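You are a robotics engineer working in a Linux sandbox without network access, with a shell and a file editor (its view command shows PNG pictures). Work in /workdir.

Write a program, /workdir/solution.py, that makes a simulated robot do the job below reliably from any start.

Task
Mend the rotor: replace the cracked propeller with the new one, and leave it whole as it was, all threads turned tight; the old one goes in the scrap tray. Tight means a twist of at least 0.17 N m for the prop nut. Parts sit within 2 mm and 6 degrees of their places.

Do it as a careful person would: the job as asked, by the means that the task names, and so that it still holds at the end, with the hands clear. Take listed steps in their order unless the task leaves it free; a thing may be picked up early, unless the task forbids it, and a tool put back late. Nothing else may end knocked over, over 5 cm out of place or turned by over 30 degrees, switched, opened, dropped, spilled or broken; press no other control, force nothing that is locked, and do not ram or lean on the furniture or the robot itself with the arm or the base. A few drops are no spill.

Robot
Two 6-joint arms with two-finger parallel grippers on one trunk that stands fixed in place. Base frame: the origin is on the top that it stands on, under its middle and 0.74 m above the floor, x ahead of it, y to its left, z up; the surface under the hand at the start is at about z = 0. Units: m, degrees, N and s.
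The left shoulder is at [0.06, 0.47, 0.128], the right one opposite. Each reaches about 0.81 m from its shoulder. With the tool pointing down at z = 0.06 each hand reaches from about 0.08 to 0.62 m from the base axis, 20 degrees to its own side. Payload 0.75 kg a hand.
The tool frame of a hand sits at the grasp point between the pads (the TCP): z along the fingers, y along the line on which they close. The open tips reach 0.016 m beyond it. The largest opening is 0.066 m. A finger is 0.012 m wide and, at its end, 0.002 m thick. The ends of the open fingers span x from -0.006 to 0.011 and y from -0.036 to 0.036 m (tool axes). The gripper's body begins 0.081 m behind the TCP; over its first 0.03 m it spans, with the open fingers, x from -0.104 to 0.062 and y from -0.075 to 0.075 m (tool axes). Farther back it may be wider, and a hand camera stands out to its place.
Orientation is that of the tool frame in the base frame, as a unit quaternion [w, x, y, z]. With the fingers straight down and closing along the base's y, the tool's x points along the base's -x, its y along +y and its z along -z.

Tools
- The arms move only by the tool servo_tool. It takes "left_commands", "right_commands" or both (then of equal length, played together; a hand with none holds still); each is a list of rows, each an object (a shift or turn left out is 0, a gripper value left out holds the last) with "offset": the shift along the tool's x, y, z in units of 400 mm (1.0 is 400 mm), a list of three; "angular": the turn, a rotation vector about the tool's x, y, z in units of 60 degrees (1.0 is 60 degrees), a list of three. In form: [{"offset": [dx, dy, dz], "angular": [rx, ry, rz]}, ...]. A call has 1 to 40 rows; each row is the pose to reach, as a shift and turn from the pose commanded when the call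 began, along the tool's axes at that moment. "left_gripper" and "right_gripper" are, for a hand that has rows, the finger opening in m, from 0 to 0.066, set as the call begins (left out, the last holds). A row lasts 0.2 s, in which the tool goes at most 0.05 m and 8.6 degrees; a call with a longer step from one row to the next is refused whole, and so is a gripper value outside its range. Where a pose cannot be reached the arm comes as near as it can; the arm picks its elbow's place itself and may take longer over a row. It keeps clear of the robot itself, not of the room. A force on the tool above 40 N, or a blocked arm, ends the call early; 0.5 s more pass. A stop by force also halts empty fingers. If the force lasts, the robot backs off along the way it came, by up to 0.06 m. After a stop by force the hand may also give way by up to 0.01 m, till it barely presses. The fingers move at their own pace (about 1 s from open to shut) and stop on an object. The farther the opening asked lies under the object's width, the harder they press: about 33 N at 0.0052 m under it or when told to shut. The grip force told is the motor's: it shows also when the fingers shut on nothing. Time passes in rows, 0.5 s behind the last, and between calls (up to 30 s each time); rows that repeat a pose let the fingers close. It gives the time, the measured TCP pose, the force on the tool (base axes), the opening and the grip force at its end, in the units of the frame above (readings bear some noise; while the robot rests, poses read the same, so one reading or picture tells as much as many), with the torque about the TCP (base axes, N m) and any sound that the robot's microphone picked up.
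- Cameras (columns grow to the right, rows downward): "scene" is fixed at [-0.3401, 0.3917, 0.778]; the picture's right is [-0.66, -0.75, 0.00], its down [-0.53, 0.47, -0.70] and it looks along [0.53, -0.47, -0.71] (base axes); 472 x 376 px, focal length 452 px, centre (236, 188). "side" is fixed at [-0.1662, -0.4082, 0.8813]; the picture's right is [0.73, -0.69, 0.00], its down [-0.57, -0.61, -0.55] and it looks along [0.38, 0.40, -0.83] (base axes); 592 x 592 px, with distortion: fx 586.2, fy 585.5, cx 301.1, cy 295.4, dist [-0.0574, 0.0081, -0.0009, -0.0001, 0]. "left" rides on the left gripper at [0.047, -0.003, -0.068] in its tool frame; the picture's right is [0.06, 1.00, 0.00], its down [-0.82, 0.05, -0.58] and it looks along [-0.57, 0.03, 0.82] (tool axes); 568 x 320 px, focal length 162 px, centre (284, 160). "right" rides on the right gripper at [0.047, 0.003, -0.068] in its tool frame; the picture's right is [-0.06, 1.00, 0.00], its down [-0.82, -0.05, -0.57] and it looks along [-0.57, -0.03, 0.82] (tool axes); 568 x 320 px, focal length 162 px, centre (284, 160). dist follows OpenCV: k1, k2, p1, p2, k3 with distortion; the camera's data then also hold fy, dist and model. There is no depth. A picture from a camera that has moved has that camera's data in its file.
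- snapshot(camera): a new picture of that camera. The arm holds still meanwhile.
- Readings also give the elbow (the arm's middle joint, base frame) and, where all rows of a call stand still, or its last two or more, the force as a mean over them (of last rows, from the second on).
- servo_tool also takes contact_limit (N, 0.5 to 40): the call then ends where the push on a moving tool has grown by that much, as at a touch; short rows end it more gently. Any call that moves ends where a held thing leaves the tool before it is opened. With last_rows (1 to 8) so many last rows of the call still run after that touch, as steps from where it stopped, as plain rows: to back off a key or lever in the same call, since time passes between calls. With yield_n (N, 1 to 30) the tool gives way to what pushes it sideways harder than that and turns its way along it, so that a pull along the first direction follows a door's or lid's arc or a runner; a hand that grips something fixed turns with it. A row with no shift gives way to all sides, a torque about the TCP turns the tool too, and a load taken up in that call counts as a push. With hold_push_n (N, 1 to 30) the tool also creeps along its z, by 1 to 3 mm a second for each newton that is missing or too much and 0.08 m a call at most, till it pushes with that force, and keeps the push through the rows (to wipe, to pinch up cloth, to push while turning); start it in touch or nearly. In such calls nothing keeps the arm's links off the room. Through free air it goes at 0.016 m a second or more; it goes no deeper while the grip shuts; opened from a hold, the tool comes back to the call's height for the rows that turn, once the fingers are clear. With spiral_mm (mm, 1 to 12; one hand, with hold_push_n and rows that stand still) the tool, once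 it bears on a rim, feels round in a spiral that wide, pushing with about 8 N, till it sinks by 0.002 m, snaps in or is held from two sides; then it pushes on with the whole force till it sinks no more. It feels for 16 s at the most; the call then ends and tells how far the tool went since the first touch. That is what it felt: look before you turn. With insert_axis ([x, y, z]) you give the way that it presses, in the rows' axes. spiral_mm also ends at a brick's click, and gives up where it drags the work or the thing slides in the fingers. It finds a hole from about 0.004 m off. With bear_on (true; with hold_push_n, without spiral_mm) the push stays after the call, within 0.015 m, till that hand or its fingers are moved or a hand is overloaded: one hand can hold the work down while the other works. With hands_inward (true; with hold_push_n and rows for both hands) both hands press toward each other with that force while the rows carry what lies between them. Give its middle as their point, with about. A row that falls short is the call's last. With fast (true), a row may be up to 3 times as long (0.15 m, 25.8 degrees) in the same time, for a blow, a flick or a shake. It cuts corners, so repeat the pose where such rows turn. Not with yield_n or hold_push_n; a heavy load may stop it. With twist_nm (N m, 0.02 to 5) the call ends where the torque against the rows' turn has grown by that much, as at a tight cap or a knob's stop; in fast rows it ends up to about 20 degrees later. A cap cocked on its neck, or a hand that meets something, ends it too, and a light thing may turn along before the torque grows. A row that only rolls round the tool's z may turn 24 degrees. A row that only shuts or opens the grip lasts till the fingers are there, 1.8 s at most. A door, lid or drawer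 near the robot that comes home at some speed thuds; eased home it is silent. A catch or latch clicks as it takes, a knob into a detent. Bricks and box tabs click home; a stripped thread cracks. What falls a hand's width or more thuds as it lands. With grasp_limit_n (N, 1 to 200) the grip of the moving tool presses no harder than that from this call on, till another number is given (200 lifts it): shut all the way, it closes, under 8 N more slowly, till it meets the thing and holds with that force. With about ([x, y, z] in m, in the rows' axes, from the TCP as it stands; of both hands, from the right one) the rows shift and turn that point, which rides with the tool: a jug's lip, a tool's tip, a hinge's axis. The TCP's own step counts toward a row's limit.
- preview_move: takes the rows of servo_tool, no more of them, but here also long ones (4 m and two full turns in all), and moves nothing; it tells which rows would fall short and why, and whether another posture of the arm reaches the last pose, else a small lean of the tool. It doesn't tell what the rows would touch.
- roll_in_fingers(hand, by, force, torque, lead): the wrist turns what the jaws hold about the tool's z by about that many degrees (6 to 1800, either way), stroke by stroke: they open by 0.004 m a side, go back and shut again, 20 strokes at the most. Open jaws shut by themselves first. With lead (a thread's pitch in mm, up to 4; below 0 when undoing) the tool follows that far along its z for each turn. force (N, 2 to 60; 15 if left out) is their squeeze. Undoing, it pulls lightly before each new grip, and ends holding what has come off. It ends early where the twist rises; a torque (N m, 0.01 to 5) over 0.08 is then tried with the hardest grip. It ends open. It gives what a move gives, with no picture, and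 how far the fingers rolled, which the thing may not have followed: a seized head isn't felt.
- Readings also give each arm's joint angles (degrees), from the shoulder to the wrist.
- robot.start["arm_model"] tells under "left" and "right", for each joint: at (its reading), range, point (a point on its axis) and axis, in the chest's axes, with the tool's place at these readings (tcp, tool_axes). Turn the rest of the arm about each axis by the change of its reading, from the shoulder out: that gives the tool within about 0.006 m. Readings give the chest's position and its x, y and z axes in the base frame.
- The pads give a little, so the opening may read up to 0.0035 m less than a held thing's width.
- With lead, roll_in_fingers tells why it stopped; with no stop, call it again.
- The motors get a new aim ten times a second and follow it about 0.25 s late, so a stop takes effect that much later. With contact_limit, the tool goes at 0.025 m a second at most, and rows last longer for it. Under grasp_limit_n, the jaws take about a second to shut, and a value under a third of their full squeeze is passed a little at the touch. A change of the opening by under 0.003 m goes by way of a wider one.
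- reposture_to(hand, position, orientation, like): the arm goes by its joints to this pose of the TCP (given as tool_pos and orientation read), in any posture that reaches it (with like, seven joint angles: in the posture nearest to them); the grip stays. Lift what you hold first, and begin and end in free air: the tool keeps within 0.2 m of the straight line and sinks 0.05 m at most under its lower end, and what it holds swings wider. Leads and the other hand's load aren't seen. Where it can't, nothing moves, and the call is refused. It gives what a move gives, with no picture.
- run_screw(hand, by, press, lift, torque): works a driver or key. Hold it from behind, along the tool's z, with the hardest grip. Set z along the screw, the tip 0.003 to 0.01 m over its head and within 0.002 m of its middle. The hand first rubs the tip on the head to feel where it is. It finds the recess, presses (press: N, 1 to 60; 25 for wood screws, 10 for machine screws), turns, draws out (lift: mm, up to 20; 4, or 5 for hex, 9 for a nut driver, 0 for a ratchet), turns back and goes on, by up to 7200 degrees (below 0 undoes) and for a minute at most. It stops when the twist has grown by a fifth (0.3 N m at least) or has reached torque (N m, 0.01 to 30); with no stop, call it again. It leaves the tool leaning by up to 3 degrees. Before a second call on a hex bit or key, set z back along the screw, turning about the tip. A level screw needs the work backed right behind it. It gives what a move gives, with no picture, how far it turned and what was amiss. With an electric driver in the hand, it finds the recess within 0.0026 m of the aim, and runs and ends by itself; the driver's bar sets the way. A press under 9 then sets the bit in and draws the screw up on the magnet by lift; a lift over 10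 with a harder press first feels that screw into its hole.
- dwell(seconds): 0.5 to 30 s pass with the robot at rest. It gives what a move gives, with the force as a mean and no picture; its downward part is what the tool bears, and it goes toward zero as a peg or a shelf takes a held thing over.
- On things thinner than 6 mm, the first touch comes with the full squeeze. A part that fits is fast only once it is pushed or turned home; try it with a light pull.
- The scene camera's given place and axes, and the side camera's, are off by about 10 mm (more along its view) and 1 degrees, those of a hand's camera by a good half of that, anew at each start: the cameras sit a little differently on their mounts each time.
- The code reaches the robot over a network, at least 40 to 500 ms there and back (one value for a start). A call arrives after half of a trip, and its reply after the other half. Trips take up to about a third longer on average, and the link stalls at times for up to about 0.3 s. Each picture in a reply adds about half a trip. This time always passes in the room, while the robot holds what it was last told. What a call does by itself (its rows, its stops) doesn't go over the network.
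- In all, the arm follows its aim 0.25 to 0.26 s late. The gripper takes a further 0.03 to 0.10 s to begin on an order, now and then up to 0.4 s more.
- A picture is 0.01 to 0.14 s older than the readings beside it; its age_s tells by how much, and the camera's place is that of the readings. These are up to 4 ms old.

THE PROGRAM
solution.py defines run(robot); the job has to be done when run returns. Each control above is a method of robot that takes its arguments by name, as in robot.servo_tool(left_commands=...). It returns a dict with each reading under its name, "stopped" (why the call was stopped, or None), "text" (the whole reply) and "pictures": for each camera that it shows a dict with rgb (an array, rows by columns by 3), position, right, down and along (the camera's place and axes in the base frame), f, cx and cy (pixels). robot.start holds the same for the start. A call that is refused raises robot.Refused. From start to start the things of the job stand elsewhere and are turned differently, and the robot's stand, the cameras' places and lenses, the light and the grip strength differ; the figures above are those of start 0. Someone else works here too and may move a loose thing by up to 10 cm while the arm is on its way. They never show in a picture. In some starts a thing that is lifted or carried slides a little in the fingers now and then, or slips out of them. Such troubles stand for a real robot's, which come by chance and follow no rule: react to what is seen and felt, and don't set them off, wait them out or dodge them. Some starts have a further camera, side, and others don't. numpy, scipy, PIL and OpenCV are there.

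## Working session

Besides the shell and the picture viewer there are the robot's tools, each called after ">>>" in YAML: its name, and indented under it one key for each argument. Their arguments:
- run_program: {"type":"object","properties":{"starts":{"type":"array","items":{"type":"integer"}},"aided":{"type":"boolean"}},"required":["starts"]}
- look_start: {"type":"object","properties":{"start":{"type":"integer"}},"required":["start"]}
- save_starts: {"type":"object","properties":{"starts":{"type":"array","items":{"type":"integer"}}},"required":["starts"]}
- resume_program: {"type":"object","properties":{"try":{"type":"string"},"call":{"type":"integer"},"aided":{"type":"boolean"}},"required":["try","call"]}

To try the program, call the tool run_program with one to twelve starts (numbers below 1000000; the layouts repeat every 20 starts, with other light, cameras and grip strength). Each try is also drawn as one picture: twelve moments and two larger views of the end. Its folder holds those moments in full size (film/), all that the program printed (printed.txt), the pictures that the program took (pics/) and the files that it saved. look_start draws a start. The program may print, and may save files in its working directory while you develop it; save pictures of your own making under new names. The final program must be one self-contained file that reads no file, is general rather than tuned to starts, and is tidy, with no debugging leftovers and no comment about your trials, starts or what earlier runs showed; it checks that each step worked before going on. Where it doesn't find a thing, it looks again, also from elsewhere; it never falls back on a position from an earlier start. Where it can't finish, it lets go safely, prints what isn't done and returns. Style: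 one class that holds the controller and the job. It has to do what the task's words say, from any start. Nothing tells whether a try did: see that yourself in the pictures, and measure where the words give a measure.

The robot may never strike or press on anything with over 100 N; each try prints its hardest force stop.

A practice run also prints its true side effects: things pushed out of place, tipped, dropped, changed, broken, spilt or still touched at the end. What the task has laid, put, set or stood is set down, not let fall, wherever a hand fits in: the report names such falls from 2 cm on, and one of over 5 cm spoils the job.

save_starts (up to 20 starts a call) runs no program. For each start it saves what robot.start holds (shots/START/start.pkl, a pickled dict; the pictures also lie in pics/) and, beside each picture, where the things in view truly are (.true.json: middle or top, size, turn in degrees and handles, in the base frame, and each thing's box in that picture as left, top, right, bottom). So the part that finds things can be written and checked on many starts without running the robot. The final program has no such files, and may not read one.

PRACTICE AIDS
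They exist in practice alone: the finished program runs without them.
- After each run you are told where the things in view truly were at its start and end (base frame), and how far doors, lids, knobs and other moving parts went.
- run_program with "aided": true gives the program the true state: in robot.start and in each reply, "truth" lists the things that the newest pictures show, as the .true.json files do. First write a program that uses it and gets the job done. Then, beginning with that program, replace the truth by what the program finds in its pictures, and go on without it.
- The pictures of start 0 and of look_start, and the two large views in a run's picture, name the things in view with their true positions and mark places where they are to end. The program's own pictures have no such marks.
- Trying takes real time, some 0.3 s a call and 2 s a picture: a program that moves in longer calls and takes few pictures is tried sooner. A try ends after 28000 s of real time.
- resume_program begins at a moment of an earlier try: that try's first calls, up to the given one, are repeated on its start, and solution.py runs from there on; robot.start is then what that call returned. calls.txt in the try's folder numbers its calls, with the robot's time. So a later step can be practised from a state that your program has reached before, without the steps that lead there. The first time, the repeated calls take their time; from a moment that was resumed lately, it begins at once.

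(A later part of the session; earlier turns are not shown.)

```bash
cd /workdir; sed -n 420,813p dev/job.py; cat dev/dbg.py dev/main.py dev/mk.sh dev/edit.py dev/depths.py
```

```text
                self.note('spot', spot[:2, 3], clutter.flat[index], len(leaflet))
                if not waiting:
                    return
        raise RuntimeError('there is no bare table to put the nut and the washer on')

    def find(self, hand, item):
        """Find a loose part from close by: where it was last, else anywhere. Return the hand that stands over it."""
        def close_look(finder, place):
            self.use(finder)
            self.travel(finder, self.vantage(finder, place, 200), OPEN)
            view = self.look(finder)
            result = self.spot_part(item, view, pose(*place[:2, 3]), 140)
            self.note('spot', item.name, view.name, vector(result.place), result.score, self.true(item))
            if result.score > SURE:
                item.place = result.place if item.bladed else pose(*result.place[:3, 3])
            return result.score > SURE

        if close_look(hand, item.place):
            return hand
        for view, near in self.overlook(sorted(HANDS, key=lambda h: h != hand)):
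            result = self.spot_part(item, view, near, 290)
            self.note('sweep', item.name, view.name, vector(result.place), result.score, self.true(item))
            place = pose(*result.place[:2, 3])
            finder = hand if self.reaches(hand, place @ down(0, 0, 100, 0)) else self.nearer(place)
            if result.score > 0.45 and self.clear(finder, self.vantage(finder, place, 200)) and close_look(finder, place):
                return finder
        raise RuntimeError(f'the {item.name} is nowhere to be seen')

    # ------------------------------------------------------------------ handling

    def facing(self, hand, item, place, turn=0.0):
        """The same place of a part, spun as far as its symmetry allows to suit the wrist."""
        angle = wrap(self.azimuth(hand, place) + turn - heading(place[:3, 1]))
        return place @ pose(rz=180 * round(angle / 180) if item.bladed else angle)

    def best_grip(self, hand, item):
        """The pose of a part in the fingers, which lean as far as it takes to bring it over the shaft."""
        over = self.facing(hand, item, self.stand[hand] @ pose(z=HOVER))
        for lean in range(0, 22 if item.bladed else 1, 3):
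            hold = pose(z=item.height / 2, rz=90) @ pose(ry=180 - lean) @ pose(-item.offset, 0, item.height / 2 - TIP)
            if self.reaches(hand, over @ hold):
                break
        return inverse(hold)

    def approach(self, hand, item, place):
        """The clear tool pose in reach that comes nearest to holding a part at a place, and that place spun to suit."""
        middle, options = pose(z=item.height / 2), []
        pitches = {pitch: middle @ pose(rx=pitch) @ inverse(item.grip @ middle) for pitch in range(-150, 151, 5)}
        for spin in range(0, 360, 180 if item.bladed else 15):
            spun = place @ pose(rz=spin)
            for pitch, hold in pitches.items():
                tool = spun @ hold
                wrist = abs(wrap(heading(-tool[:3, 0]) - self.azimuth(hand, tool)))
                if tool[2, 2] < -0.75 and wrist < 160:
                    options.append((abs(pitch) + 0.03 * wrist + 30 * abs(tool[2, 1]), tool, spun))
        for margin, (cost, tool, spun) in product((8, 1, -6), sorted(options, key=lambda o: o[0])):
            way = [tool @ pose(z=-back) for back in (0, 40, 80)]
            if all(self.reaches(hand, p) and self.clear(hand, p, margin) for p in way + [pose(z=60) @ way[-1]]):
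                self.note('  approach', item.name, margin, cost, self.split(hand, tool))
                return tool, spun
        raise RuntimeError(f'the {hand} hand has no room for the {item.name}')

    def holds(self, hand, item):
        return -3.2 < self.opening(hand) - item.width < 0.0

    @staticmethod
    def depth(item):
        """How far the fingertips reach down the side of a held part."""
        return item.height - transform(inverse(item.grip), (4, 0, TIP))[2]

    def over_shaft(self, hand, item):
        """The foot of the stand, spun so that the hand can bring a part over it in its present grip; or None."""
        options = []
        for spin in range(0, 360, 180 if item.bladed else 15):
            place = self.stand[hand] @ pose(rz=spin)
            tool = place @ pose(z=HOVER) @ inverse(item.grip)
            wrist = abs(self.split(hand, tool)[6] - self.azimuth(hand, tool))
            if tool[2, 2] < -0.87 and wrist < 165 and self.reaches(hand, pose(z=-10) @ tool):
                options.append((wrist, place))
        return min(options, key=lambda o: o[0])[1] if options else None

    def carried(self, hand, item):
        return self.tool(hand) @ item.grip

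    def on_stand(self, hand, item):
        """The shift and rotation vector of a held part from the foot of the stand."""
        return vector(inverse(self.stand[hand]) @ self.carried(hand, item))

    def on_shaft(self, hand, item):
        x, y, z = self.on_stand(hand, item)[:3]
        return np.hypot(x, y) < 5 and z < SHAFT_TOP - 4

    def seize(self, hand, item, place):
        """Close the fingers, which are open over a part, on it, as deep as what lies under it allows."""
        target = place @ inverse(item.grip)
        flat = abs(place[2, 2]) > 0.8
        self.settle(hand, pose(z=4.5 * flat) @ target, 0.9, 2.2)
        if item.state == 'loose' and flat:
            self.press(hand, 2, 2)
        elif item.state == 'on' and item is not self.nut:
            self.grip(hand, 0, grasp_limit_n=3)
            self.note('  light', item.name, self.miss(hand, target), *self.ft(hand))
            self.press(hand, 8, 2)
        if not self.grip(hand, 0, grasp_limit_n=200):
            self.grip(hand, 0)
        self.note('  seized', item.name, self.miss(hand, target), *self.ft(hand))
        if not self.holds(hand, item):
            self.withdraw(hand, item, item.state, 25)
            raise RuntimeError(f'the fingers do not close on the {item.name}')
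        item.grip, item.state = inverse(self.tool(hand)) @ place, 'held'
        item.grip[1, 3] -= transform(item.grip, (0, 0, item.height / 2))[1]

    def withdraw(self, hand, item, state, height=45.0):
        """Let go of a part and lift the fingers clear of it."""
        if item.state == 'held':
            item.place = self.carried(hand, item)
        item.state = state
        self.grip(hand, item.width + 16)
        self.rise(hand, height, 4, height / 2, 12)

    def lift_off(self, hand, item):
        """Draw a held part up off the shaft; tell whether it came."""
        self.rise(hand, HOVER - self.on_stand(hand, item)[2], 3, 9, 7)
        self.note('lifted', item.name, self.on_stand(hand, item), *self.ft(hand), self.true(item))
        return self.on_stand(hand, item)[2] > SHAFT_TOP + 6

    def take_off(self, hand, item):
        """Take a part off the shaft, if it is there."""
        if self.inspect(hand, item) is None:
            return
        item.grip, place = self.best_grip(hand, item), self.facing(hand, item, item.place)
        self.move(hand, pose(z=SHAFT_TOP + 5 - place[2, 3]) @ place @ inverse(item.grip), item.width + 13)
        self.seize(hand, item, place)
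        if not self.lift_off(hand, item):
            raise RuntimeError(f'the {item.name} does not come off')
        self.measure_grip(hand, item)

    def carry(self, hand, item, target):
        """Bring a held part over the stand's height to a tool pose; a propeller turns where its blades have room."""
        def aloft(tool):
            return pose(z=max(0.0, (self.stand[hand] @ pose(z=HOVER))[2, 3] - (tool @ item.grip)[2, 3])) @ tool

        way = [aloft(self.aim(hand))]
        if item.bladed:
            room = self.tray[:2, 3] if item is self.old else (200, -240)
            if way[0][0, 3] < 175 and abs(way[0][1, 3]) < 150:
                way.append(pose(175 - way[0][0, 3], SIDE[hand] * 60) @ way[0])
            way += [pose(*room - p[:2, 3], 15) @ p for p in (way[0], aloft(target))]
        for place in way + [aloft(target), target]:
            if np.abs(vector(inverse(self.aim(hand)) @ place)).max() > 3:
                self.move(hand, place, step=16)
                self.measure_grip(hand, item)

    def set_down(self, hand, item):
        """Set a held part down on its spot."""
        place = self.stand[hand] @ item.spot
        tool = self.approach(hand, item, place)[0]
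        if np.abs(vector(inverse(self.tool(hand)) @ tool)).max() > 35:
            self.carry(hand, item, pose(z=45) @ tool)
            tool = self.approach(hand, item, place)[0]
        self.settle(hand, pose(z=24) @ tool, 2.5, 7)
        self.press(hand, 3, 4)
        self.note('pressed', item.name, vector(self.carried(hand, item)), *self.ft(hand))
        self.withdraw(hand, item, 'loose')

    def pick_up(self, hand, item):
        """Take a loose part that the hand has just found, and lift it a little."""
        for back, span in ((80, 14), (38, 8)):
            item.grip = self.best_grip(hand, item)
            tool, item.place = self.approach(hand, item, item.place)
            item.grip = inverse(tool) @ item.place
            self.travel(hand, tool @ pose(z=-back))
            self.measure_part(hand, item, span)
        if item.spot is None:
            item.spot = inverse(self.stand[hand]) @ pose(*item.place[:2, 3], 4, rz=heading(item.place[:3, 0]))
        self.grip(hand, item.width + 13)
        self.seize(hand, item, item.place)
        self.rise(hand, 20, 4, 5)
        if item.bladed:
            tips = transform(self.carried(hand, item), BLADE_TIPS)[:, :2] - self.shoulder[hand][:2]
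            tip = min(tips, key=np.linalg.norm)
            self.move(hand, pose(*tip * max(0.0, 135 / np.linalg.norm(tip) - 1)) @ self.aim(hand), step=10)
        if self.tool(hand)[2, 2] > -0.96:
            self.move(hand, self.aim(hand) @ pose(z=-60), step=16)
        self.measure_grip(hand, item)

    def fetch(self, hand, item):
        """Get a loose part into the fingers, straight and deep enough for the shaft."""
        for share in (0.55, 0.4, 0.3, 0.3):
            finder = self.find(hand, item)
            self.pick_up(finder, item)
            if finder == hand and self.depth(item) > share * item.height and self.over_shaft(hand, item) is not None:
                return
            self.set_down(finder, item)
        raise RuntimeError(f'the {item.name} cannot be gripped well')

    def put_on(self, hand, item, height):
        """Thread a held part on to the shaft until its underside is at a height."""
        foot = self.over_shaft(hand, item)
        if foot is not None:
            self.carry(hand, item, foot @ pose(z=HOVER) @ inverse(item.grip))
            foot = self.over_shaft(hand, item)
        if foot is None:
            raise RuntimeError(f'the {item.name} has turned in the fingers')
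        self.settle(hand, foot @ pose(z=SHAFT_TOP + 6) @ inverse(item.grip), 0.6, 3.5)
        self.note('  over', self.on_stand(hand, item), self.true(item))
        if np.hypot(*self.on_stand(hand, item)[:2]) > 2:
            raise RuntimeError(f'the {item.name} does not come over the shaft')
        self.press(hand, 4, 4)
        self.note('  pushed', self.on_stand(hand, item), *self.ft(hand), self.true(item), self.look(hand).name)
        if self.on_stand(hand, item)[2] > SHAFT_TOP - 4:
            self.press(hand, 8, 2, spiral_mm=3)
            self.note('  SPIRAL', self.on_stand(hand, item), *self.ft(hand), self.true(item), self.look(hand).name)
        for _ in range(2):
            if height + 2 + max(0, self.depth(item) - item.height) < self.on_stand(hand, item)[2] < SHAFT_TOP - 4:
                self.press(hand, 6, 5, (0, 6, -6, 6, -6, 0))
                self.note('  WIGGLED', self.on_stand(hand, item), *self.ft(hand), self.true(item), self.look(hand).name)
        if not self.on_shaft(hand, item):
            raise RuntimeError(f'the {item.name} does not go on to the shaft')

    def take_nut(self, hand, height, turn):
        """Grip the nut on the shaft anew, with the wrist wound to a turn from the middle of its range."""
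        nut = self.nut
        nut.grip, nut.state = self.best_grip(hand, nut), 'on'
        self.grip(hand, nut.width + 15)
        place = self.facing(hand, nut, self.stand[hand] @ pose(z=np.clip(height, nut.seat, THREAD_TOP)), turn)
        self.roll(hand, self.split(hand, self.aim(hand))[6] - self.split(hand, place @ inverse(nut.grip))[6])
        self.seize(hand, nut, place)

    def tighten(self, hand):
        """Turn the nut by small steps until it resists with a twist well over the one asked for."""
        twists = [0.0, 0.0]
        for _ in range(45):
            self.roll(hand, 2.5)
            twists.append(self.state[hand + '_torque'][2])
            if min(twists[-3:]) > 0.3:
                break
        self.note('  twists', np.array(twists[2:]), self.true(self.nut))
        return np.convolve(twists, np.ones(3) / 3).max() > 0.25

    # ------------------------------------------------------------------ the job

    def survey(self):
        for hand in HANDS:
            self.calibrate(hand)
        self.new.place = self.discover(self.new.name, HANDS[::-1], partial(self.spot_part, self.new))
        self.tray = self.discover('scrap tray', HANDS, self.spot_tray)
        self.stand = dict.fromkeys(HANDS, self.discover('stand', HANDS, self.spot_stand))
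        self.fitter = 'left' if self.reaches('left', self.stand['left'] @ down(0, 0, 175, 0)) else 'right'
        views = []
        for hand in sorted(HANDS, key=lambda h: h == self.fitter):
            views += [self.measure_stand(hand, height) for height in (270, 205)]
        views.append(self.measure_stand(self.fitter, 270, 70 * SIDE[self.fitter]))
        self.note('survey', self.fitter, self.level['left'], self.level['right'])
        self.map_table(views)
        self.old.spot = inverse(self.stand['left']) @ self.tray @ pose(z=4, rz=90)

    def remove_nut(self, hand, nut):
        height = self.inspect(hand, nut) if nut.state == 'on' else None
        if height is None:
            return
        for _ in range(11):
            self.take_nut(hand, height, -STROKE / 2)
            self.roll(hand, -STROKE, -THREAD_PITCH * STROKE / 360)
            height += THREAD_PITCH * STROKE / 360
            self.note('  turned', self.on_stand(hand, nut), *self.ft(hand), self.true(nut))
            if height > THREAD_TOP:
                aim = self.aim(hand)
                if self.lift_off(hand, nut):
                    self.set_down(hand, nut)
                    return
                self.move(hand, aim)
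        raise RuntimeError('the prop nut does not come off')

    def remove_washer(self, hand, washer):
        if washer.state == 'on':
            self.take_off(hand, washer)
        if washer.state == 'held':
            self.set_down(hand, washer)

    def scrap_propeller(self, hand, old):
        if old.state == 'on':
            self.take_off(hand, old)
        old.bodies = propeller(ANY)
        if old.state == 'loose':
            if self.in_tray(hand):
                return
            hand = self.find(hand, old)
            self.pick_up(hand, old)
        across = self.facing(hand, old, pose(*self.tray[:2, 3], HOVER + 15, rz=heading(self.tray[:3, 0])))
        self.carry(hand, old, across @ inverse(old.grip))
        self.measure_tray(self.look(hand, old))
        self.set_down(hand, old)
        if not self.in_tray(hand):
            raise RuntimeError('the cracked propeller does not lie in the scrap tray')

    def fit_part(self, hand, item):
        if item.state == 'on':
            self.take_off(hand, item)
        if item.state == 'loose':
            self.measure_stand(hand)
            self.fetch(hand, item)
        self.put_on(hand, item, item.seat)
        self.withdraw(hand, item, 'on')
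        if not self.seated(hand, item):
            raise RuntimeError(f'the {item.name} does not sit on the stand')

    def fit_nut(self, hand, nut):
        if nut.state == 'loose':
            self.measure_stand(hand)
            self.fetch(hand, nut)
            self.put_on(hand, nut, THREAD_TOP)
            height = THREAD_TOP
        else:
            height = self.inspect(hand, nut)
        if height is None:
            raise RuntimeError('the prop nut is not on the shaft')
        for _ in range(9):
            self.take_nut(hand, height, STROKE / 2)
            push = dict(hold_push_n=3) if height > THREAD_TOP - 2 else {}
            free = self.roll(hand, STROKE, THREAD_PITCH * STROKE / 360, 10, twist_nm=0.1, **push)
            height -= THREAD_PITCH * STROKE / 360
            self.note('  turned', self.on_stand(hand, nut), *self.ft(hand), self.true(nut))
            if not free:
                break
        self.withdraw(hand, nut, 'on')
        if not self.seated(hand, nut):
            if not free:
                self.remove_nut(hand, nut)
            raise RuntimeError('the prop nut does not run down to the washer')
        self.take_nut(hand, nut.seat, 60)
        tight = self.tighten(hand)
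        self.withdraw(hand, nut, 'on')
        if not (tight and self.seated(hand, nut)):
            raise RuntimeError('the prop nut does not get tight')

    def recover(self, item):
        """After a mishap, free the hand and find out whether its part is on the shaft."""
        hand = self.busy
        if item.state != 'held':
            self.rise(hand, 30, 8, 15)
        elif self.holds(hand, item) and not self.on_shaft(hand, item):
            self.rise(hand, 20, 8, 10)
            self.set_down(hand, item)
        else:
            near = np.hypot(*self.on_stand(hand, item)[:2]) < 150
            self.withdraw(hand, item, 'loose', 30)
            if near:
                self.inspect(hand, item)

    def persist(self, step, hand, item):
        """Do a step of the job, starting it anew after a mishap."""
        for attempt in range(ATTEMPTS):
            self.note('=====', step.__name__, item.name)
            try:
                if attempt:
                    self.recover(item)
                return step(hand, item)
            except RuntimeError as error:
                self.note('MISHAP', error, vector(self.tool(self.busy)), self.true(item))
                if attempt == ATTEMPTS - 1:
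                    raise

    def let_go(self):
        """Set down whatever is still in the fingers: on its spot, or else on what lies under it."""
        for item in self.parts:
            with suppress(RuntimeError, self.robot.Refused):
                if item.state == 'held':
                    self.recover(item)
            with suppress(RuntimeError, self.robot.Refused):
                if item.state == 'held':
                    for _ in range(4):
                        self.press(self.busy, 3, 6)
                    self.withdraw(self.busy, item, 'loose')

    def run(self):
        steps = [('take off the prop nut', self.remove_nut, None, self.nut),
                 ('take off the prop washer', self.remove_washer, None, self.washer),
                 ('put the cracked propeller in the scrap tray', self.scrap_propeller, 'left', self.old),
                 ('fit the new propeller', self.fit_part, 'right', self.new),
                 ('fit the prop washer', self.fit_part, None, self.washer),
                 ('fit and tighten the prop nut', self.fit_nut, None, self.nut)]
        try:
            self.survey()
            while steps:
                _, step, hand, item = steps[0]
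                self.persist(step, hand or self.fitter, item)
                steps.pop(0)
        except (RuntimeError, self.robot.Refused) as error:
            self.note('GAVE UP', traceback.format_exc())
            print(f'Stopped, as {error}. Not done: {"; ".join(step[0] for step in steps)}.')
            self.let_go()
        with suppress(RuntimeError, self.robot.Refused):
            self.use(None)


import pickle, traceback
from PIL import Image
np.set_printoptions(precision=2, suppress=True, linewidth=220)
LOG = open('log.txt', 'w')
TEXT = open('text.txt', 'w')
class Spy:
    def __init__(s, robot):
        s.r = robot; s.start = robot.start; s.Refused = robot.Refused; s.truth = {}; s.n = 0; s.take(robot.start); s.calls = 0
    def take(s, o):
        for t in o.get('truth') or []:
            if 'centre' in t: s.truth[t['name']] = t
    def __getattr__(s, k):
        def call(**a):
            o = getattr(s.r, k)(**a); s.take(o); s.calls += 1
            h = next((x[:-9] for x in a if 'commands' in x), a.get('hand'))
            lines = [l for l in (o.get('text') or '').split('\n') if not l.startswith(('left_', 'right_', 'chest', 't:', 'left joints', 'right joints', 'stops so'))]
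            print(s.calls, k, {x: y for x, y in a.items() if 'commands' not in x}, o.get('t'), *([np.array(o[h + '_tool_pos']) * 1000, 'F', np.round(o[h + '_wrist_force']), 'T', np.array(o[h + '_torque']), 'w', round(o[h + '_opening'] * 1000, 1)] if h else []), lines, file=TEXT, flush=True)
            if k != 'snapshot' and lines: print('   [%d] TEXT' % s.calls, ' | '.join(lines)[:330], file=LOG, flush=True)
            elif o.get('stopped'): print('   [%d] STOP' % s.calls, o['stopped'], file=LOG, flush=True)
            return o
        return call
def note(self, *a):
    print('[%d %.0fs]' % (self.robot.calls, self.state['t']), *[('%.2f' % x if isinstance(x, float) else x) for x in a], file=LOG, flush=True)
RotorRepair.note = note
_look = RotorRepair.look
def look(self, hand, *a):
    v = _look(self, hand, *a); self.robot.n += 1; v.name = 'v%03d' % self.robot.n
    Image.fromarray(v.image.astype(np.uint8)).save(v.name + '.png')
    parts = {p.name: dict(state=p.state, place=p.place, grip=p.grip) for p in (self.nut, self.washer, self.old, self.new)}
    pickle.dump(dict(focal=v.focal, centre=v.centre, tool=v.tool, camera=v.camera, hand=hand, opening=self.opening(hand), truth=dict(self.robot.truth), stand=dict(self.stand), parts=parts, calls=self.robot.calls), open(v.name + '.pkl', 'wb'))
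    return v
RotorRepair.look = look
def true(self, item):
    t = self.robot.truth.get(item.name)
    return 'true(%d,%d,%d y%d t%d)' % (*np.rint(1000 * np.array(t['centre'])), t['yaw'], t['tilt']) if t else ''
RotorRepair.true = true
def ft(self, h): return 'F', np.round(self.state[h + '_wrist_force']), 'Tz %.2f' % self.state[h + '_torque'][2], 'w %.1f' % self.opening(h), 'j6 %.1f' % self.state[h + '_joint angles'][6]
RotorRepair.ft = ft


def run(robot):
    job = RotorRepair(Spy(robot))
    try:
        job.run()
    except Exception:
        print(traceback.format_exc()[-200:]); print(traceback.format_exc(), file=LOG, flush=True)
#!/bin/bash
cd /workdir/dev; cat "$@" > ../solution.py; python3 -m py_compile ../solution.py
import re
class Src:
    def __init__(s,f='/workdir/dev/job.py'): s.f=f; s.s=open(f).read()
    def span(s,name):
        m=re.search(r'(    @staticmethod\n)?    def %s\(.*?(?=\n    (def |@static|# ---)|\Z)'%name,s.s,re.S); return m.start(),m.end()
    def sub(s,name,new):
        a,b=s.span(name); s.s=s.s[:a]+(new.strip('\n')+'\n' if new.strip() else '')+s.s[b+(0 if new.strip() else 1):]
    def rep(s,a,b):
        assert s.s.count(a)==1,(s.s.count(a),a); s.s=s.s.replace(a,b)
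    def save(s): open(s.f,'w').write(s.s)
import sys,re,glob
for d in sys.argv[1:]:
    out=[]
    for l in open(d+'/log.txt'):
        if '=====' in l: out.append('|'+l.split('=====')[1].split()[0][:3]+l.split()[-1][:2]+':')
        m=re.search(r'depth (-?[\d.]+)',l)
        if m: out.append('%.0f'%float(m.group(1)))
        if 'MISHAP' in l: out.append('MISHAP')
        if 'left the tool' in l: out.append('LEFT')
        if 'thud' in l: out.append('THUD')
    print(d.split('/')[-1],' '.join(out)[:330])
```

```bash
cd /workdir; grep -n -A45 "remove_washer" runs/023_start206/log.txt | cut -c1-260 | head -70
```

```text
55:[88 151s] ===== remove_washer prop washer
56-[92 155s] stand left v016 [245.22   3.25 138.49   0.13  -0.08   3.55] 0.91 [0.   0.76 0.   0.   0.57 0.88 0.97 0.   0.   0.95 0.   1.   0.   1.  ]
57-[92 155s] inspect prop washer v016 [ -0.05  -0.04 124.61  -0.04   0.04  -0.19] 0.76 [0.76] true(250,10,130 y-90 t0)
58-[95 158s]   settle left 1.6/16.4/0.2 0.7/6.4/0.2 0.2/-2.0/0.1
59-[96 160s]   light prop washer [ 0.    0.28  2.31  1.23  0.5  -0.01] F [ 3. -6.  1.] Tz -0.01 w 32.3 j6 -0.4
60-[98 164s]   seized prop washer [ -0.2    0.18 -10.09   0.15   0.13  -0.18] F [ 2. -7. 10.] Tz -0.01 w 31.8 j6 -0.5
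61-[102 167s]   settle left 3.8/-24.8/0.9 3.5/-13.9/0.5 2.1/-2.1/0.4
62-[102 167s] MISHAP the fingers do not close on the prop washer [ 250.3     2.4   152.   -100.46 -148.98   -0.61] true(250,10,130 y-91 t0)
63:[102 167s] ===== remove_washer prop washer
64-[104 169s]   settle left 0.8/-16.8/0.2 1.5/-9.3/0.4
65-[106 170s] stand left v017 [245.7    3.   139.27  -0.27   0.39   2.98] 0.91 [0.   0.75 0.   0.   0.54 0.91 0.98 0.   0.   0.86 0.   0.93 0.   1.  ]
66-[106 170s] inspect prop washer v017 [  0.05  -0.06 124.07  -0.03   0.    -0.04] 0.70 [0.7] true(250,10,130 y-91 t0)
67-[114 177s]   settle left 1.0/27.0/0.3 0.5/15.4/0.3 0.4/5.7/0.4 1.0/1.4/0.4 1.3/-0.2/0.3 1.4/-2.2/0.4 1.0/-0.9/0.3 0.5/-0.9/0.2
68-[115 178s]   light prop washer [-0.45 -0.89  1.78 -0.27 -0.07  0.06] F [ 3. -4.  3.] Tz -0.03 w 32.3 j6 -0.4
69-[117 182s]   seized prop washer [ 0.15 -1.39 -9.92 -0.88 -0.35  0.14] F [ 0. -2. 12.] Tz -0.01 w 32.0 j6 -0.4
70-[121 186s]   settle left 0.2/-24.8/0.8 6.4/-15.8/0.5 3.6/-3.9/0.6
71-[121 186s] MISHAP the fingers do not close on the prop washer [243.    -1.   150.5  100.86 148.68  -0.28] true(250,10,130 y-91 t0)
72:[121 186s] ===== remove_washer prop washer
73-[123 187s]   settle left 1.2/-23.3/0.5 1.1/-13.0/0.2
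74-[125 188s] stand left v018 [245.36   3.   138.85   0.15   0.01   2.84] 0.91 [0.   0.81 0.   0.   0.6  0.92 0.98 0.   0.   0.91 0.   1.   0.   0.93]
75-[125 188s] inspect prop washer v018 [ -0.04  -0.11 124.13  -0.05   0.07   0.08] 0.79 [0.79] true(250,10,130 y-91 t0)
76-[129 192s]   settle left 1.8/19.8/0.4 1.4/10.5/0.5 0.3/3.0/0.2 0.3/0.7/0.2
77-[130 194s]   light prop washer [-0.08 -0.13  3.72  0.47  0.01  0.07] F [ 0. -1.  6.] Tz -0.03 w 30.6 j6 -0.5
78-[132 197s]   seized prop washer [ 0.02 -0.23  2.92 -0.14 -0.27  0.06] F [ 3. -6. 14.] Tz 0.04 w 30.0 j6 -0.4
79-[138 202s]   settle left 0.0/-41.7/0.7 0.8/-35.9/0.3 0.8/-26.5/0.1 1.5/-18.9/0.5 0.3/-11.3/0.2 0.8/-2.7/0.1
80-[138 202s] lifted prop washer [   0.8    -0.05  163.32   -0.02   -0.46 -161.21] F [-3.  7. -4.] Tz 0.01 w 29.9 j6 -0.5 true(251,10,169 y-91 t1)
81-[139 202s] grip prop washer v019 [-0.1   0.37 -0.18  2.51  0.01 -0.03] 0.80 [0.73 0.83] depth 5.9 true(251,10,169 y-91 t1)
82-[139 202s]   approach prop washer 8 0.25 [125.56  -6.73  17.81   2.3   -0.08   0.   -87.07]
83-[141 204s] grip prop washer v020 [ 0.04  0.25 -0.37  1.29  0.03 -0.11] 0.94 [0.81 1.  ] depth 5.5 true(134,3,153 y-109 t4)
84-[143 207s] grip prop washer v021 [-0.01 -0.13  0.21 -1.03 -0.07 -0.03] 0.92 [0.74 1.  ] depth 5.7 true(133,5,50 y-110 t2)
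85-[143 207s]   approach prop washer 8 0.27 [125.59  -6.7   17.95   2.56  -0.1    0.   -86.92]
86-[145 209s]   settle left 0.8/20.4/0.7 0.8/8.3/0.4 0.4/1.8/0.3
87-[146 213s] pressed prop washer [ 125.28   -4.73   -2.27    0.13   -1.82 -177.31] F [-0.  2.  4.] Tz 0.00 w 29.9 j6 -5.6
88-[151 217s]   settle left 5.5/-45.1/1.5 4.7/-39.0/0.4 2.0/-28.9/0.3 0.5/-15.6/0.1
89-[151 217s] ===== scrap_propeller cracked propeller
90-[155 222s] stand left v022 [245.31   2.94 139.28   0.04  -0.08   2.84] 0.93 [0.   0.   0.   0.85 0.92 0.98 0.   0.   0.89 0.   1.   0.   0.93]
91-[155 222s] inspect cracked propeller v022 [  0.03   0.04 112.15  -0.    -0.2   -0.  ] 0.94 [1.   1.   0.   0.   0.87 0.91 0.98] true(250,10,119 y-91 t0)
92-[160 227s]   settle left 2.1/35.4/0.8 0.8/24.4/0.1 0.5/14.6/0.1 0.7/3.9/0.1 0.8/-1.3/0.2
93-[161 229s]   light cracked propeller [-0.72  0.48  2.68  0.17  0.07 -0.16] F [-0.  0.  3.] Tz 0.01 w 32.2 j6 -19.3
94-[163 233s]   seized cracked propeller [-0.42 -0.02  1.68 -0.23 -0.03 -0.16] F [ 2. -5. 14.] Tz 0.07 w 31.7 j6 -19.4
95-[170 238s]   settle left 0.0/-53.7/1.3 0.8/-47.1/0.9 0.9/-36.8/0.3 0.9/-28.9/0.2 0.9/-21.1/0.3 0.2/-10.4/0.2 0.3/-3.7/0.1
96-[170 238s] lifted cracked propeller [ -0.41  -0.2  162.36  -0.01  -0.51 179.91] F [-4. 10. -3.] Tz -0.02 w 31.7 j6 -19.2 true(250,9,169 y-91 t0)
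97-[171 238s] grip cracked propeller v023 [-0.1   0.32 -0.43  0.47  0.43  0.19] 0.84 [0.75 1.   1.   0.   0.   0.87 0.86 0.83] depth 10.9 true(250,9,169 y-91 t0)
98-[173 242s] grip cracked propeller v024 [ 0.02 -0.07  0.08  0.24 -0.09 -0.01] 0.87 [0.75 1.   1.   0.   0.   0.96 0.91 0.83] depth 11.0 true(317,251,179 y-91 t1)
99-[175 244s] grip cracked propeller v025 [-0.    0.03 -0.07  0.06 -0.04  0.  ] 0.89 [0.72 1.   1.   0.   0.   0.96 0.9  0.88] depth 10.9 true(316,253,190 y-90 t2)
100-[177 244s] grip cracked propeller v026 [ 0.03 -0.05  0.08 -0.02 -0.01 -0.  ] 0.90 [0.72 1.   1.   0.   0.   1.   0.92 0.88] depth 11.0 true(317,251,185 y-90 t1)
101-[178 244s] tray v027 [302.52 255.01  -3.42   1.11  -0.08   3.67] 1.00
102-[178 244s]   approach cracked propeller 8 1.48 [305.52 255.22  18.57  -0.31   0.5    0.     3.33]
103-[180 246s] grip cracked propeller v028 [-0.01 -0.08  0.07 -0.11 -0.01  0.01] 0.85 [0.72 1.   1.   0.   0.   0.96 0.88 0.82] depth 11.0 true(307,261,192 y-90 t2)
104-[182 250s] grip cracked propeller v029 [-0.04 -0.56  0.89 -0.26  0.3  -0.04] 0.95 [0.79 1.   1.   0.   0.   0.98 0.99 0.95] depth 11.9 true(303,259,179 y-1 t2)
105-[184 250s] grip cracked propeller v030 [ 0.02  0.01 -0.04 -0.02 -0.18  0.03] 0.94 [0.79 1.   1.   0.   0.   0.97 0.99 0.95] depth 11.9 true(305,260,168 y0 t1)
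106-[186 253s] grip cracked propeller v031 [ 0.   -0.07  0.2   0.11 -0.11  0.04] 0.90 [0.96 0.88 1.   0.   0.   0.9  1.   0.84] depth 12.1 true(304,259,51 y0 t1)
107-[186 253s]   approach cracked propeller 8 1.48 [306.15 255.23  17.46  -0.29   0.21   0.     3.3 ]
108-[188 255s]   settle left 1.1/20.4/1.4 0.7/8.4/0.6 0.6/2.3/0.4
109-[189 259s] pressed cracked propeller [302.65 254.27   4.09  -0.14  -1.02 -86.29] F [ 1.  1. 16.] Tz 0.03 w 31.7 j6 41.9
110-[194 264s]   settle left 0.5/-44.7/1.1 5.9/-38.0/0.9 2.0/-25.9/0.1 0.6/-14.5/0.1
111-[197 268s] tray v032 [301.64 259.89  -4.13   2.25  -2.21   4.55] 0.75
112-[197 268s] in tray v032 [303.51 257.62   3.39  -1.32   0.53  93.02] 0.91 [ 141.59   -5.89   15.16 -138.31    1.34   12.86] true(305,263,11 y-1 t0)
113-[197 268s] ===== fit_part new propeller
114-[198 271s] rest left [ -1.7   -1.6  -11.8    0.58   1.13  -0.79]
115-[201 276s] stand right v033 [251.44  16.08 137.36  -0.06  -0.13   1.25] 0.97 [0.   0.   0.   0.94 0.   0.93 0.   0.99]
116-[204 280s] spot new propeller v034 [ 234.12 -336.12    2.7    -0.38   -0.97  124.95] 0.92 true(228,-335,13 y33 t0)
117-[204 280s]   approach new propeller 8 0.12 [ 236.4  -334.56   18.74    0.56   -0.64    0.     34.96]
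```

```bash
cd /workdir; grep -n -A60 "fit_nut" runs/023_start208/log.txt | cut -c1-260 | head -70; grep -h "light\|seized" runs/023_start*/log.txt runs/021_start*/log.txt | grep "washer" | cut -c1-140 | head -80
```

```text
137:[244 442s] ===== fit_nut prop nut
138-[246 444s] stand left v051 [251.43   9.73 139.93   0.2    0.21  -2.03] 0.87 [0.   0.69 0.   0.   0.12 0.81 0.99 0.   0.   0.89 0.   1.   0.   1.  ]
139-[249 449s] spot prop nut v052 [132.66 -51.9  -17.02  -4.03  -1.62  -2.06] 1.00 true(129,-47,10 y118 t0)
140-[249 449s]   approach prop nut 8 0.24 [132.66 -51.9   -1.02  -0.     0.     0.   -90.  ]
141-[251 452s] part prop nut v053 [ 121.14  -52.11  -30.91    0.      0.   -180.  ] 0.00 [0. 0.] true(63,-50,10 y133 t0)
142-[251 452s] MISHAP the prop nut has moved [129.3  -50.3   88.   127.05 126.89  -0.79] true(63,-50,10 y133 t0)
143:[251 452s] ===== fit_nut prop nut
144-[254 456s]   settle left 0.4/-32.8/1.2 1.6/-24.6/0.4 1.0/-14.7/0.3
145-[258 462s] stand left v054 [251.48   9.51 140.08   0.02  -0.01  -2.09] 0.89 [0.   0.79 0.   0.   0.29 0.82 0.99 0.   0.   0.9  0.   1.   0.   1.  ]
146-[262 467s] spot prop nut v055 [ 60.71 -50.53  -9.6    0.32  -0.78   0.96] 0.85 true(62,-50,10 y133 t0)
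147-[262 467s]   approach prop nut 1 11.79 [ 61.69 -51.1    6.3    5.     8.66  -0.   -30.  ]
148-   [264] TEXT left hand out of reach, approached as far as the arm can: row 7 (row 7: the arm is stretched; short by 0.005 m and 3.0 degrees)
149-[266 474s] part prop nut v056 [  63.34  -50.49   -6.85    0.01    0.01 -120.03] 0.89 [1.   0.85] true(62,-50,10 y133 t0)
150-[266 474s]   approach prop nut 8 17.24 [ 64.97 -50.93   8.93   3.91  14.48  -0.   -15.03]
151-[268 477s] part prop nut v057 [  62.49  -50.24   -3.26    0.02    0.03 -104.98] 1.00 [1. 1.] true(62,-50,10 y133 t0)
152-[276 488s]   settle left 22.7/33.0/10.4 14.5/16.9/2.9 5.1/3.9/1.1 1.8/-1.0/0.3 1.7/-0.9/0.1 1.4/-0.4/0.2 1.5/-0.5/0.2 0.8/1.9/0.2
153-[278 493s]   seized prop nut [-0.52 -3.11  3.58 -1.87  0.11  0.3 ] F [-0.  8.  6.] Tz 0.01 w 27.6 j6 65.3
154-[282 498s]   settle left 1.0/-19.6/1.4 0.7/-12.8/0.7 1.0/-7.2/0.3 0.7/-4.9/0.3
155-[283 498s] grip prop nut v058 [ -0.53   0.12  -4.89 -25.76   0.31  -0.06] 0.62 [0.14 0.82] depth 12.9 true(61,-52,25 y131 t2)
156-[285 501s] grip prop nut v059 [-0.09  0.09 -0.11  0.2  -0.14  0.05] 0.60 [0.11 0.82] depth 12.8 true(61,-57,170 y131 t0)
157-[287 506s] grip prop nut v060 [ 0.04  0.06  0.23  0.5   0.49 -0.01] 0.64 [0.19 0.83] depth 12.9 true(245,15,161 y82 t24)
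158-[290 511s]   settle left 2.9/-8.8/0.3 1.4/-5.3/0.5 0.9/-2.4/0.4 0.6/0.6/0.2
159-[290 511s]   over [   0.22   -0.05  154.45   -0.22    1.27 -150.16] true(247,16,170 y81 t24)
160-[292 516s]   pushed [   1.69   -2.82  136.85    0.02   -1.38 -149.99] F [  4. -10.   7.] Tz 0.01 w 27.6 j6 4.5 true(248,13,152 y81 t26) v061
161-[297 524s]   settle left 8.1/-4.8/10.0 4.4/5.1/4.1 1.1/1.0/1.0 0.8/0.7/0.4
162-[298 526s]   seized prop nut [-0.68  0.3   5.4  -1.23 -0.58  0.03] F [-2.  6.  0.] Tz 0.00 w 27.1 j6 160.5
163-[299 533s]   turned [  1.    -2.37 138.43  -1.27   0.83  45.13] F [ 2. -4. 13.] Tz 0.06 w 27.2 j6 -159.1 true(249,10,152 y121 t5)
164-[303 542s]   settle left 1.0/-8.7/1.5 0.3/-4.1/0.2 0.4/-1.9/0.2
165-[304 543s]   seized prop nut [-0.28  0.    2.91 -0.91 -0.42  0.19] F [-4. 10.  0.] Tz 0.00 w 27.6 j6 160.6
166-[305 551s]   turned [ -0.47  -0.03 138.41  -0.45   0.99  45.59] F [-5. 11. -0.] Tz 0.05 w 27.5 j6 -158.6 true(250,10,150 y159 t0)
167-[310 560s]   settle left 0.4/-3.5/1.4 0.2/-3.6/0.2 0.8/-2.7/0.2 0.3/1.4/0.3
168-[311 562s]   seized prop nut [-0.18 -0.2   7.32 -0.83 -0.33  0.35] F [-3. 10. -0.] Tz 0.05 w 27.9 j6 160.6
169-[312 570s]   turned [ -0.62  -0.03 138.3    0.     0.72  45.07] F [-2.  5. -0.] Tz 0.06 w 27.9 j6 -158.9 true(250,10,149 y-160 t0)
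170-[315 577s]   settle left 0.9/2.2/1.1 0.6/1.4/0.2
171-[316 578s]   seized prop nut [ 0.02 -0.6   5.73 -0.59 -0.25 -0.05] F [-2.  4.  0.] Tz 0.01 w 27.0 j6 160.3
172-[317 586s]   turned [ -0.52   0.01 137.29  -0.19   0.56  45.37] F [ 3. -4.  8.] Tz 0.06 w 27.0 j6 -159.0 true(250,10,148 y-119 t0)
173-[320 593s]   settle left 0.8/0.4/1.3 0.4/0.3/0.2
174-[321 595s]   seized prop nut [-0.28 -0.5   4.84 -0.43 -0.24  0.19] F [-1.  4. -0.] Tz 0.02 w 27.6 j6 160.5
175-[322 602s]   turned [ -0.44   0.01 135.88  -0.27   0.58  45.34] F [-0. -0.  0.] Tz 0.04 w 27.6 j6 -158.9 true(250,10,147 y-79 t0)
176-[325 609s]   settle left 0.3/-0.0/1.6 0.1/-0.1/0.1
177-[326 611s]   seized prop nut [-0.18 -0.1   4.45 -0.42 -0.24  0.35] F [-2.  4. -0.] Tz 0.02 w 27.6 j6 160.8
178-[327 618s]   turned [ -0.53  -0.11 134.87  -0.1    0.41  45.48] F [ 1. -0.  1.] Tz 0.05 w 27.6 j6 -158.5 true(250,10,146 y-38 t0)
179-[329 624s]   settle left 0.8/-0.5/1.1
180-[330 626s]   seized prop nut [ 0.02 -0.6   3.86 -0.52 -0.16 -0.78] F [-2.  5.  0.] Tz -0.02 w 27.2 j6 159.6
181-[331 635s]   turned [ -0.51   0.27 134.06  -0.07   0.46  45.34] F [ 1. -1.  3.] Tz 0.05 w 27.2 j6 -159.9 true(250,10,145 y2 t0)
182-[334 642s]   settle left 0.4/-1.2/1.3 0.7/-1.2/0.4
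183-[335 644s]   seized prop nut [-0.18  0.3   3.32 -0.19  0.01  0.02] F [ 1. -5.  6.] Tz -0.07 w 27.7 j6 160.4
184-   [336] TEXT stopped in row 24 (left hand): the torque grew by the amount asked; the commanded pose is now the measured one
185-[336 654s]   turned [ -0.22  -0.19 133.5    0.     0.52 141.87] F [ 1. -5.  4.] Tz -0.16 w 27.7 j6 -62.5 true(250,10,144 y139 t0)
186-[340 659s]   settle left 0.2/-44.4/0.5 1.1/-33.2/0.3 0.3/-17.4/0.4
187-[344 665s] stand left v062 [251.64   9.4  140.96   0.05  -0.17  -2.  ] 0.88 [0.91 0.79 0.   0.   0.   0.   0.18 0.8  0.99 0.   0.   0.86 0.   0.97 0.   0.99]
188-[344 665s] inspect prop nut v062 [  0.15   0.01 132.59  -0.06  -0.05   0.3 ] 0.90 [0.9] true(250,10,144 y139 t0)
189-[349 673s]   settle left 0.7/22.4/0.5 0.4/10.9/0.5 0.3/6.3/0.4 0.4/2.0/0.2
190-[350 675s]   seized prop nut [ 0.67 -0.07  2.94  0.17 -0.13  0.2 ] F [-1.  2. -0.] Tz 0.02 w 27.9 j6 60.6
191-[356 682s]   twists [0.23 0.24 0.27 0.33 0.33 0.39] true(250,10,144 y125 t0)
192-[360 688s]   settle left 0.5/-44.2/0.3 1.3/-34.3/0.5 0.6/-16.8/0.4
193-[364 693s] stand left v063 [251.52   9.22 140.69   0.05  -0.02  -1.97] 0.89 [0.93 0.79 0.   0.   0.   0.   0.21 0.77 0.99 0.   0.   0.91 0.   1.   0.   1.  ]
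194-[364 693s] inspect prop nut v063 [  0.19   0.05 132.63  -0.    -0.08   0.27] 0.89 [0.89] true(250,10,144 y125 t0)
195-[366 699s] rest left [-0.8   0.   -1.7  -0.94  0.44  0.59]
[97 171s]   light prop washer [-0.47  0.7   3.5   0.29  0.18  0.17] F [ 2. -3.  6.] Tz -0.03 w 30.5 j6 -0.4
[99 174s]   seized prop washer [ 0.03 -0.1  -0.1  -0.1   0.04  0.23] F [0. 2. 4.] Tz -0.03 w 29.9 j6 -0.4
[231 351s]   seized prop washer [-0.97  1.44  0.52 -0.68 -0.35 -0.08] F [ 2. -3.  6.] Tz 0.07 w 29.7 j6 71.2
[105 186s]   light prop washer [-0.07 -0.15  3.17 -0.42 -0.43 -0.09] F [1. 1. 4.] Tz -0.03 w 30.8 j6 0.6
[107 190s]   seized prop washer [-0.27 -0.35  0.67 -0.73 -0.49  0.16] F [ 2. -1. 12.] Tz 0.01 w 29.9 j6 1.0
[234 364s]   seized prop washer [-0.41  0.32  2.05 -1.18 -0.    0.13] F [-1. -1.  1.] Tz -0.03 w 29.7 j6 7.5
[107 180s]   light prop washer [-0.6  -0.6   1.44 -1.2   0.76 -0.05] F [2. 7. 0.] Tz -0.01 w 30.5 j6 0.3
[109 184s]   seized prop washer [-0.6  -0.6   1.14  0.08  0.19 -0.06] F [1. 2. 6.] Tz -0.01 w 30.0 j6 0.3
[241 356s]   seized prop washer [-1.11 -1.34  1.23  0.46 -0.01  0.08] F [ 0. -0.  2.] Tz -0.03 w 29.9 j6 -14.8
[99 175s]   light prop washer [-0.05  0.59  2.92  0.07  0.02  0.13] F [ 0. -2.  5.] Tz -0.03 w 30.6 j6 -1.8
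[101 179s]   seized prop washer [ 0.15 -0.21 -0.48 -0.39 -0.21  0.12] F [ 2. -3.  9.] Tz -0.05 w 29.8 j6 -1.8
[231 350s]   seized prop washer [-1.56  1.56  0.98 -0.69 -0.09  0.03] F [-3.  5.  0.] Tz 0.04 w 29.3 j6 67.6
[104 165s]   light prop washer [-0.49 -0.19  3.2   0.06 -0.33  0.26] F [ 1. -2.  6.] Tz -0.02 w 30.3 j6 -0.2
[106 169s]   seized prop washer [-0.69 -0.49  2.6  -0.31 -0.51  0.26] F [ 3. -5. 16.] Tz -0.03 w 29.5 j6 -0.2
[239 327s]   seized prop washer [-0.12  0.1   3.22 -1.01 -0.47 -0.17] F [ 0. -2.  5.] Tz 0.01 w 29.8 j6 -17.6
[100 167s]   light prop washer [-0.39 -0.51  3.67 -0.97  0.12  0.06] F [2. 6. 1.] Tz 0.00 w 30.7 j6 -1.6
[102 171s]   seized prop washer [-0.39 -0.11 -0.33 -0.11 -0.11  0.18] F [ 3.  6. 12.] Tz 0.03 w 30.1 j6 -1.6
[241 339s]   seized prop washer [-0.33 -2.08  1.    0.36 -0.37  0.06] F [-1.  0.  4.] Tz 0.02 w 29.8 j6 -9.5
[96 160s]   light prop washer [ 0.    0.28  2.31  1.23  0.5  -0.01] F [ 3. -6.  1.] Tz -0.01 w 32.3 j6 -0.4
[98 164s]   seized prop washer [ -0.2    0.18 -10.09   0.15   0.13  -0.18] F [ 2. -7. 10.] Tz -0.01 w 31.8 j6 -0.5
[115 178s]   light prop washer [-0.45 -0.89  1.78 -0.27 -0.07  0.06] F [ 3. -4.  3.] Tz -0.03 w 32.3 j6 -0.4
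[117 182s]   seized prop washer [ 0.15 -1.39 -9.92 -0.88 -0.35  0.14] F [ 0. -2. 12.] Tz -0.01 w 32.0 j6 -0.4
[130 194s]   light prop washer [-0.08 -0.13  3.72  0.47  0.01  0.07] F [ 0. -1.  6.] Tz -0.03 w 30.6 j6 -0.5
[132 197s]   seized prop washer [ 0.02 -0.23  2.92 -0.14 -0.27  0.06] F [ 3. -6. 14.] Tz 0.04 w 30.0 j6 -0.4
[259 346s]   seized prop washer [ 6.8   1.3   3.04 -0.92 -0.29  0.09] F [ 4. -3.  7.] Tz -0.04 w 29.6 j6 5.5
[101 178s]   light prop washer [-0.12  0.95  5.58  1.03  0.19 -0.02] F [-0.  4. -0.] Tz -0.03 w 30.7 j6 0.9
[103 182s]   seized prop washer [-0.22  0.35  0.68 -0.41 -0.    0.09] F [  4. -11.  10.] Tz -0.01 w 29.6 j6 1.2
[232 354s]   seized prop washer [-0.23  0.93  0.76 -0.71 -0.43 -0.08] F [-2.  4.  0.] Tz 0.02 w 29.7 j6 76.8
[94 201s]   light prop washer [ 0.7  -0.23  4.03  1.66  0.77 -0.12] F [ 2. -5.  0.] Tz -0.02 w 30.4 j6 0.2
[96 206s]   seized prop washer [ 0.4   0.07  0.43  0.29  0.17 -0.1 ] F [ 2. -6.  8.] Tz -0.02 w 30.0 j6 0.2
[220 408s]   seized prop washer [-0.56  1.81  0.68 -0.63 -0.06 -0.1 ] F [-1.  3.  2.] Tz 0.02 w 30.0 j6 -8.0
[94 165s]   light prop washer [-0.58 -0.36  3.57 -0.11 -0.01  0.17] F [ 1. -2.  6.] Tz 0.00 w 30.6 j6 -1.1
[96 169s]   seized prop washer [-0.68 -0.66 -0.43 -0.43 -0.06  0.  ] F [ 3. -9. 13.] Tz -0.02 w 29.9 j6 -1.2
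[229 332s]   seized prop washer [ 0.6   0.95  0.25 -0.8  -0.53 -0.33] F [ 2. -4.  7.] Tz -0.07 w 29.6 j6 67.5
[95 186s]   light prop washer [ 0.29 -0.88  1.67  0.53 -0.07 -0.05] F [-4. -6. -1.] Tz 0.00 w 30.5 j6 0.6
[97 190s]   seized prop washer [ 0.59  0.02 -0.43  0.96 -0.35  0.1 ] F [ 1.  2. 16.] Tz 0.01 w 29.8 j6 0.6
[231 387s]   seized prop washer [-3.25  3.66 -1.13  1.37  0.08  0.18] F [-3. -1. 14.] Tz -0.06 w 29.6 j6 -14.0
[95 178s]   light prop washer [-0.25  0.4   2.91  1.06  0.49 -0.05] F [-3.  4. -0.] Tz 0.03 w 30.8 j6 -0.8
[97 182s]   seized prop washer [-0.45 -0.1   0.31 -0.15 -0.08 -0.06] F [ 2. -8. 12.] Tz -0.01 w 30.2 j6 -0.8
[221 356s]   seized prop washer [ 0.87 -0.69  0.77 -1.17 -0.22  0.13] F [ 2. -6.  5.] Tz 0.01 w 30.0 j6 -10.0
[108 176s]   light prop washer [-0.56  0.04  1.73 -0.03  0.13  0.13] F [-0.  2.  3.] Tz 0.03 w 30.6 j6 0.8
[110 179s]   seized prop washer [-0.36  0.14  1.23 -0.41 -0.03  0.3 ] F [ 3. -4. 14.] Tz 0.02 w 30.0 j6 0.8
[240 344s]   seized prop washer [ 0.29  0.79  1.99 -1.4  -0.11 -0.03] F [ 1. -5.  6.] Tz 0.05 w 29.9 j6 7.1
[91 162s]   light prop washer [ 0.34 -0.39  4.42  0.   -0.05 -0.2 ] F [2. 4. 6.] Tz -0.04 w 30.6 j6 0.6
[93 166s]   seized prop washer [ 0.34  0.21  0.52  0.28 -0.29 -0.2 ] F [3. 4. 9.] Tz 0.00 w 30.1 j6 0.6
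[219 326s]   seized prop washer [-4.18  0.89  1.01  1.25 -0.1   0.13] F [-1.  4. 11.] Tz -0.01 w 29.7 j6 -14.0
[98 174s]   light prop washer [-0.36  0.49  1.7  -0.15 -0.07 -0.06] F [ 0. -1.  6.] Tz 0.02 w 30.7 j6 0.9
[100 178s]   seized prop washer [ 0.14 -0.11  0.5  -0.26 -0.27 -0.06] F [ 1. -3. 13.] Tz 0.00 w 29.8 j6 0.9
[233 350s]   seized prop washer [-1.79 -0.55  1.   -1.19  0.06  0.01] F [-2. -3.  5.] Tz 0.03 w 30.0 j6 -15.2
[97 170s]   light prop washer [-0.25  0.44  2.96  0.26  0.13 -0.05] F [-1.  3.  5.] Tz 0.04 w 31.0 j6 -0.3
[99 174s]   seized prop washer [-0.35  0.14  2.96 -0.02 -0.09 -0.11] F [ 1.  0. 15.] Tz -0.03 w 30.0 j6 -0.3
[226 336s]   seized prop washer [ 2.36  0.34  3.13 -0.98 -0.09 -0.05] F [ 1. -2.  5.] Tz -0.02 w 30.2 j6 -10.2
[112 191s]   light prop washer [ 0.06  0.56  3.13  0.18  0.12 -0.06] F [ 2. -5.  1.] Tz 0.01 w 30.4 j6 -1.3
[114 195s]   seized prop washer [ 0.36 -0.24  0.13 -0.61 -0.12  0.09] F [ 2. -7. 11.] Tz -0.04 w 29.7 j6 -1.3
[253 389s]   seized prop washer [-0.45  0.    1.36 -0.79 -0.5   0.1 ] F [-0. -1.  1.] Tz 0.05 w 29.8 j6 73.8
[100 166s]   light prop washer [ 0.24 -0.31  3.58  0.87  0.45 -0.01] F [ 1. -1.  2.] Tz 0.00 w 30.5 j6 0.6
[102 169s]   seized prop washer [ 0.34 -0.31  0.68  0.01  0.12  0.26] F [-0. -2.  4.] Tz -0.05 w 29.6 j6 0.9
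[242 338s]   seized prop washer [ 0.53  2.32  1.01 -0.22 -0.35 -0.17] F [-1.  3.  7.] Tz 0.04 w 29.8 j6 78.0
[97 159s]   light prop washer [-0.27 -0.36  4.41  0.69  0.28 -0.24] F [ 2. -5. -0.] Tz 0.03 w 30.4 j6 -0.2
[99 163s]   seized prop washer [-0.17 -0.36  1.41 -0.58 -0.01 -0.24] F [  2. -10.  12.] Tz -0.02 w 29.7 j6 -0.2
[243 340s]   seized prop washer [-0.95  0.21  2.13 -1.12 -0.55  0.03] F [ 0. -3.  4.] Tz -0.03 w 30.0 j6 76.3
[106 217s]   light prop washer [-0.87  0.7   3.19  0.14  0.2   0.19] F [ 1. -1.  4.] Tz 0.00 w 30.3 j6 0.2
[108 222s]   seized prop washer [-0.27  0.   -1.41 -0.34  0.15  0.19] F [1. 0. 5.] Tz -0.02 w 29.6 j6 0.2
[236 440s]   seized prop washer [-0.3   0.52  0.37 -0.98 -0.3  -0.04] F [ 1. -2.  5.] Tz 0.05 w 29.8 j6 76.5
[96 162s]   light prop washer [-0.55 -0.22  3.8   1.03  0.6  -0.08] F [ 4. -5.  2.] Tz -0.01 w 30.3 j6 0.9
[98 166s]   seized prop washer [-0.75 -0.12 -0.4   0.08  0.08 -0.16] F [ 4. -6.  9.] Tz 0.01 w 29.8 j6 1.0
[236 328s]   seized prop washer [ 0.08 -0.53  0.23 -1.13 -0.15 -0.19] F [ 0. -1.  4.] Tz 0.01 w 29.6 j6 -14.9
[100 172s]   light prop washer [-0.59  0.26  4.64  1.36  0.42  0.24] F [  3. -10.   1.] Tz 0.03 w 30.4 j6 1.2
[102 176s]   seized prop washer [-0.59 -0.04  0.14 -0.53 -0.16  0.3 ] F [ 2. -9.  6.] Tz -0.03 w 29.8 j6 1.4
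[232 347s]   seized prop washer [-0.8   2.41  0.97 -0.85 -0.46  0.48] F [1. 0. 4.] Tz 0.03 w 29.7 j6 77.2
```

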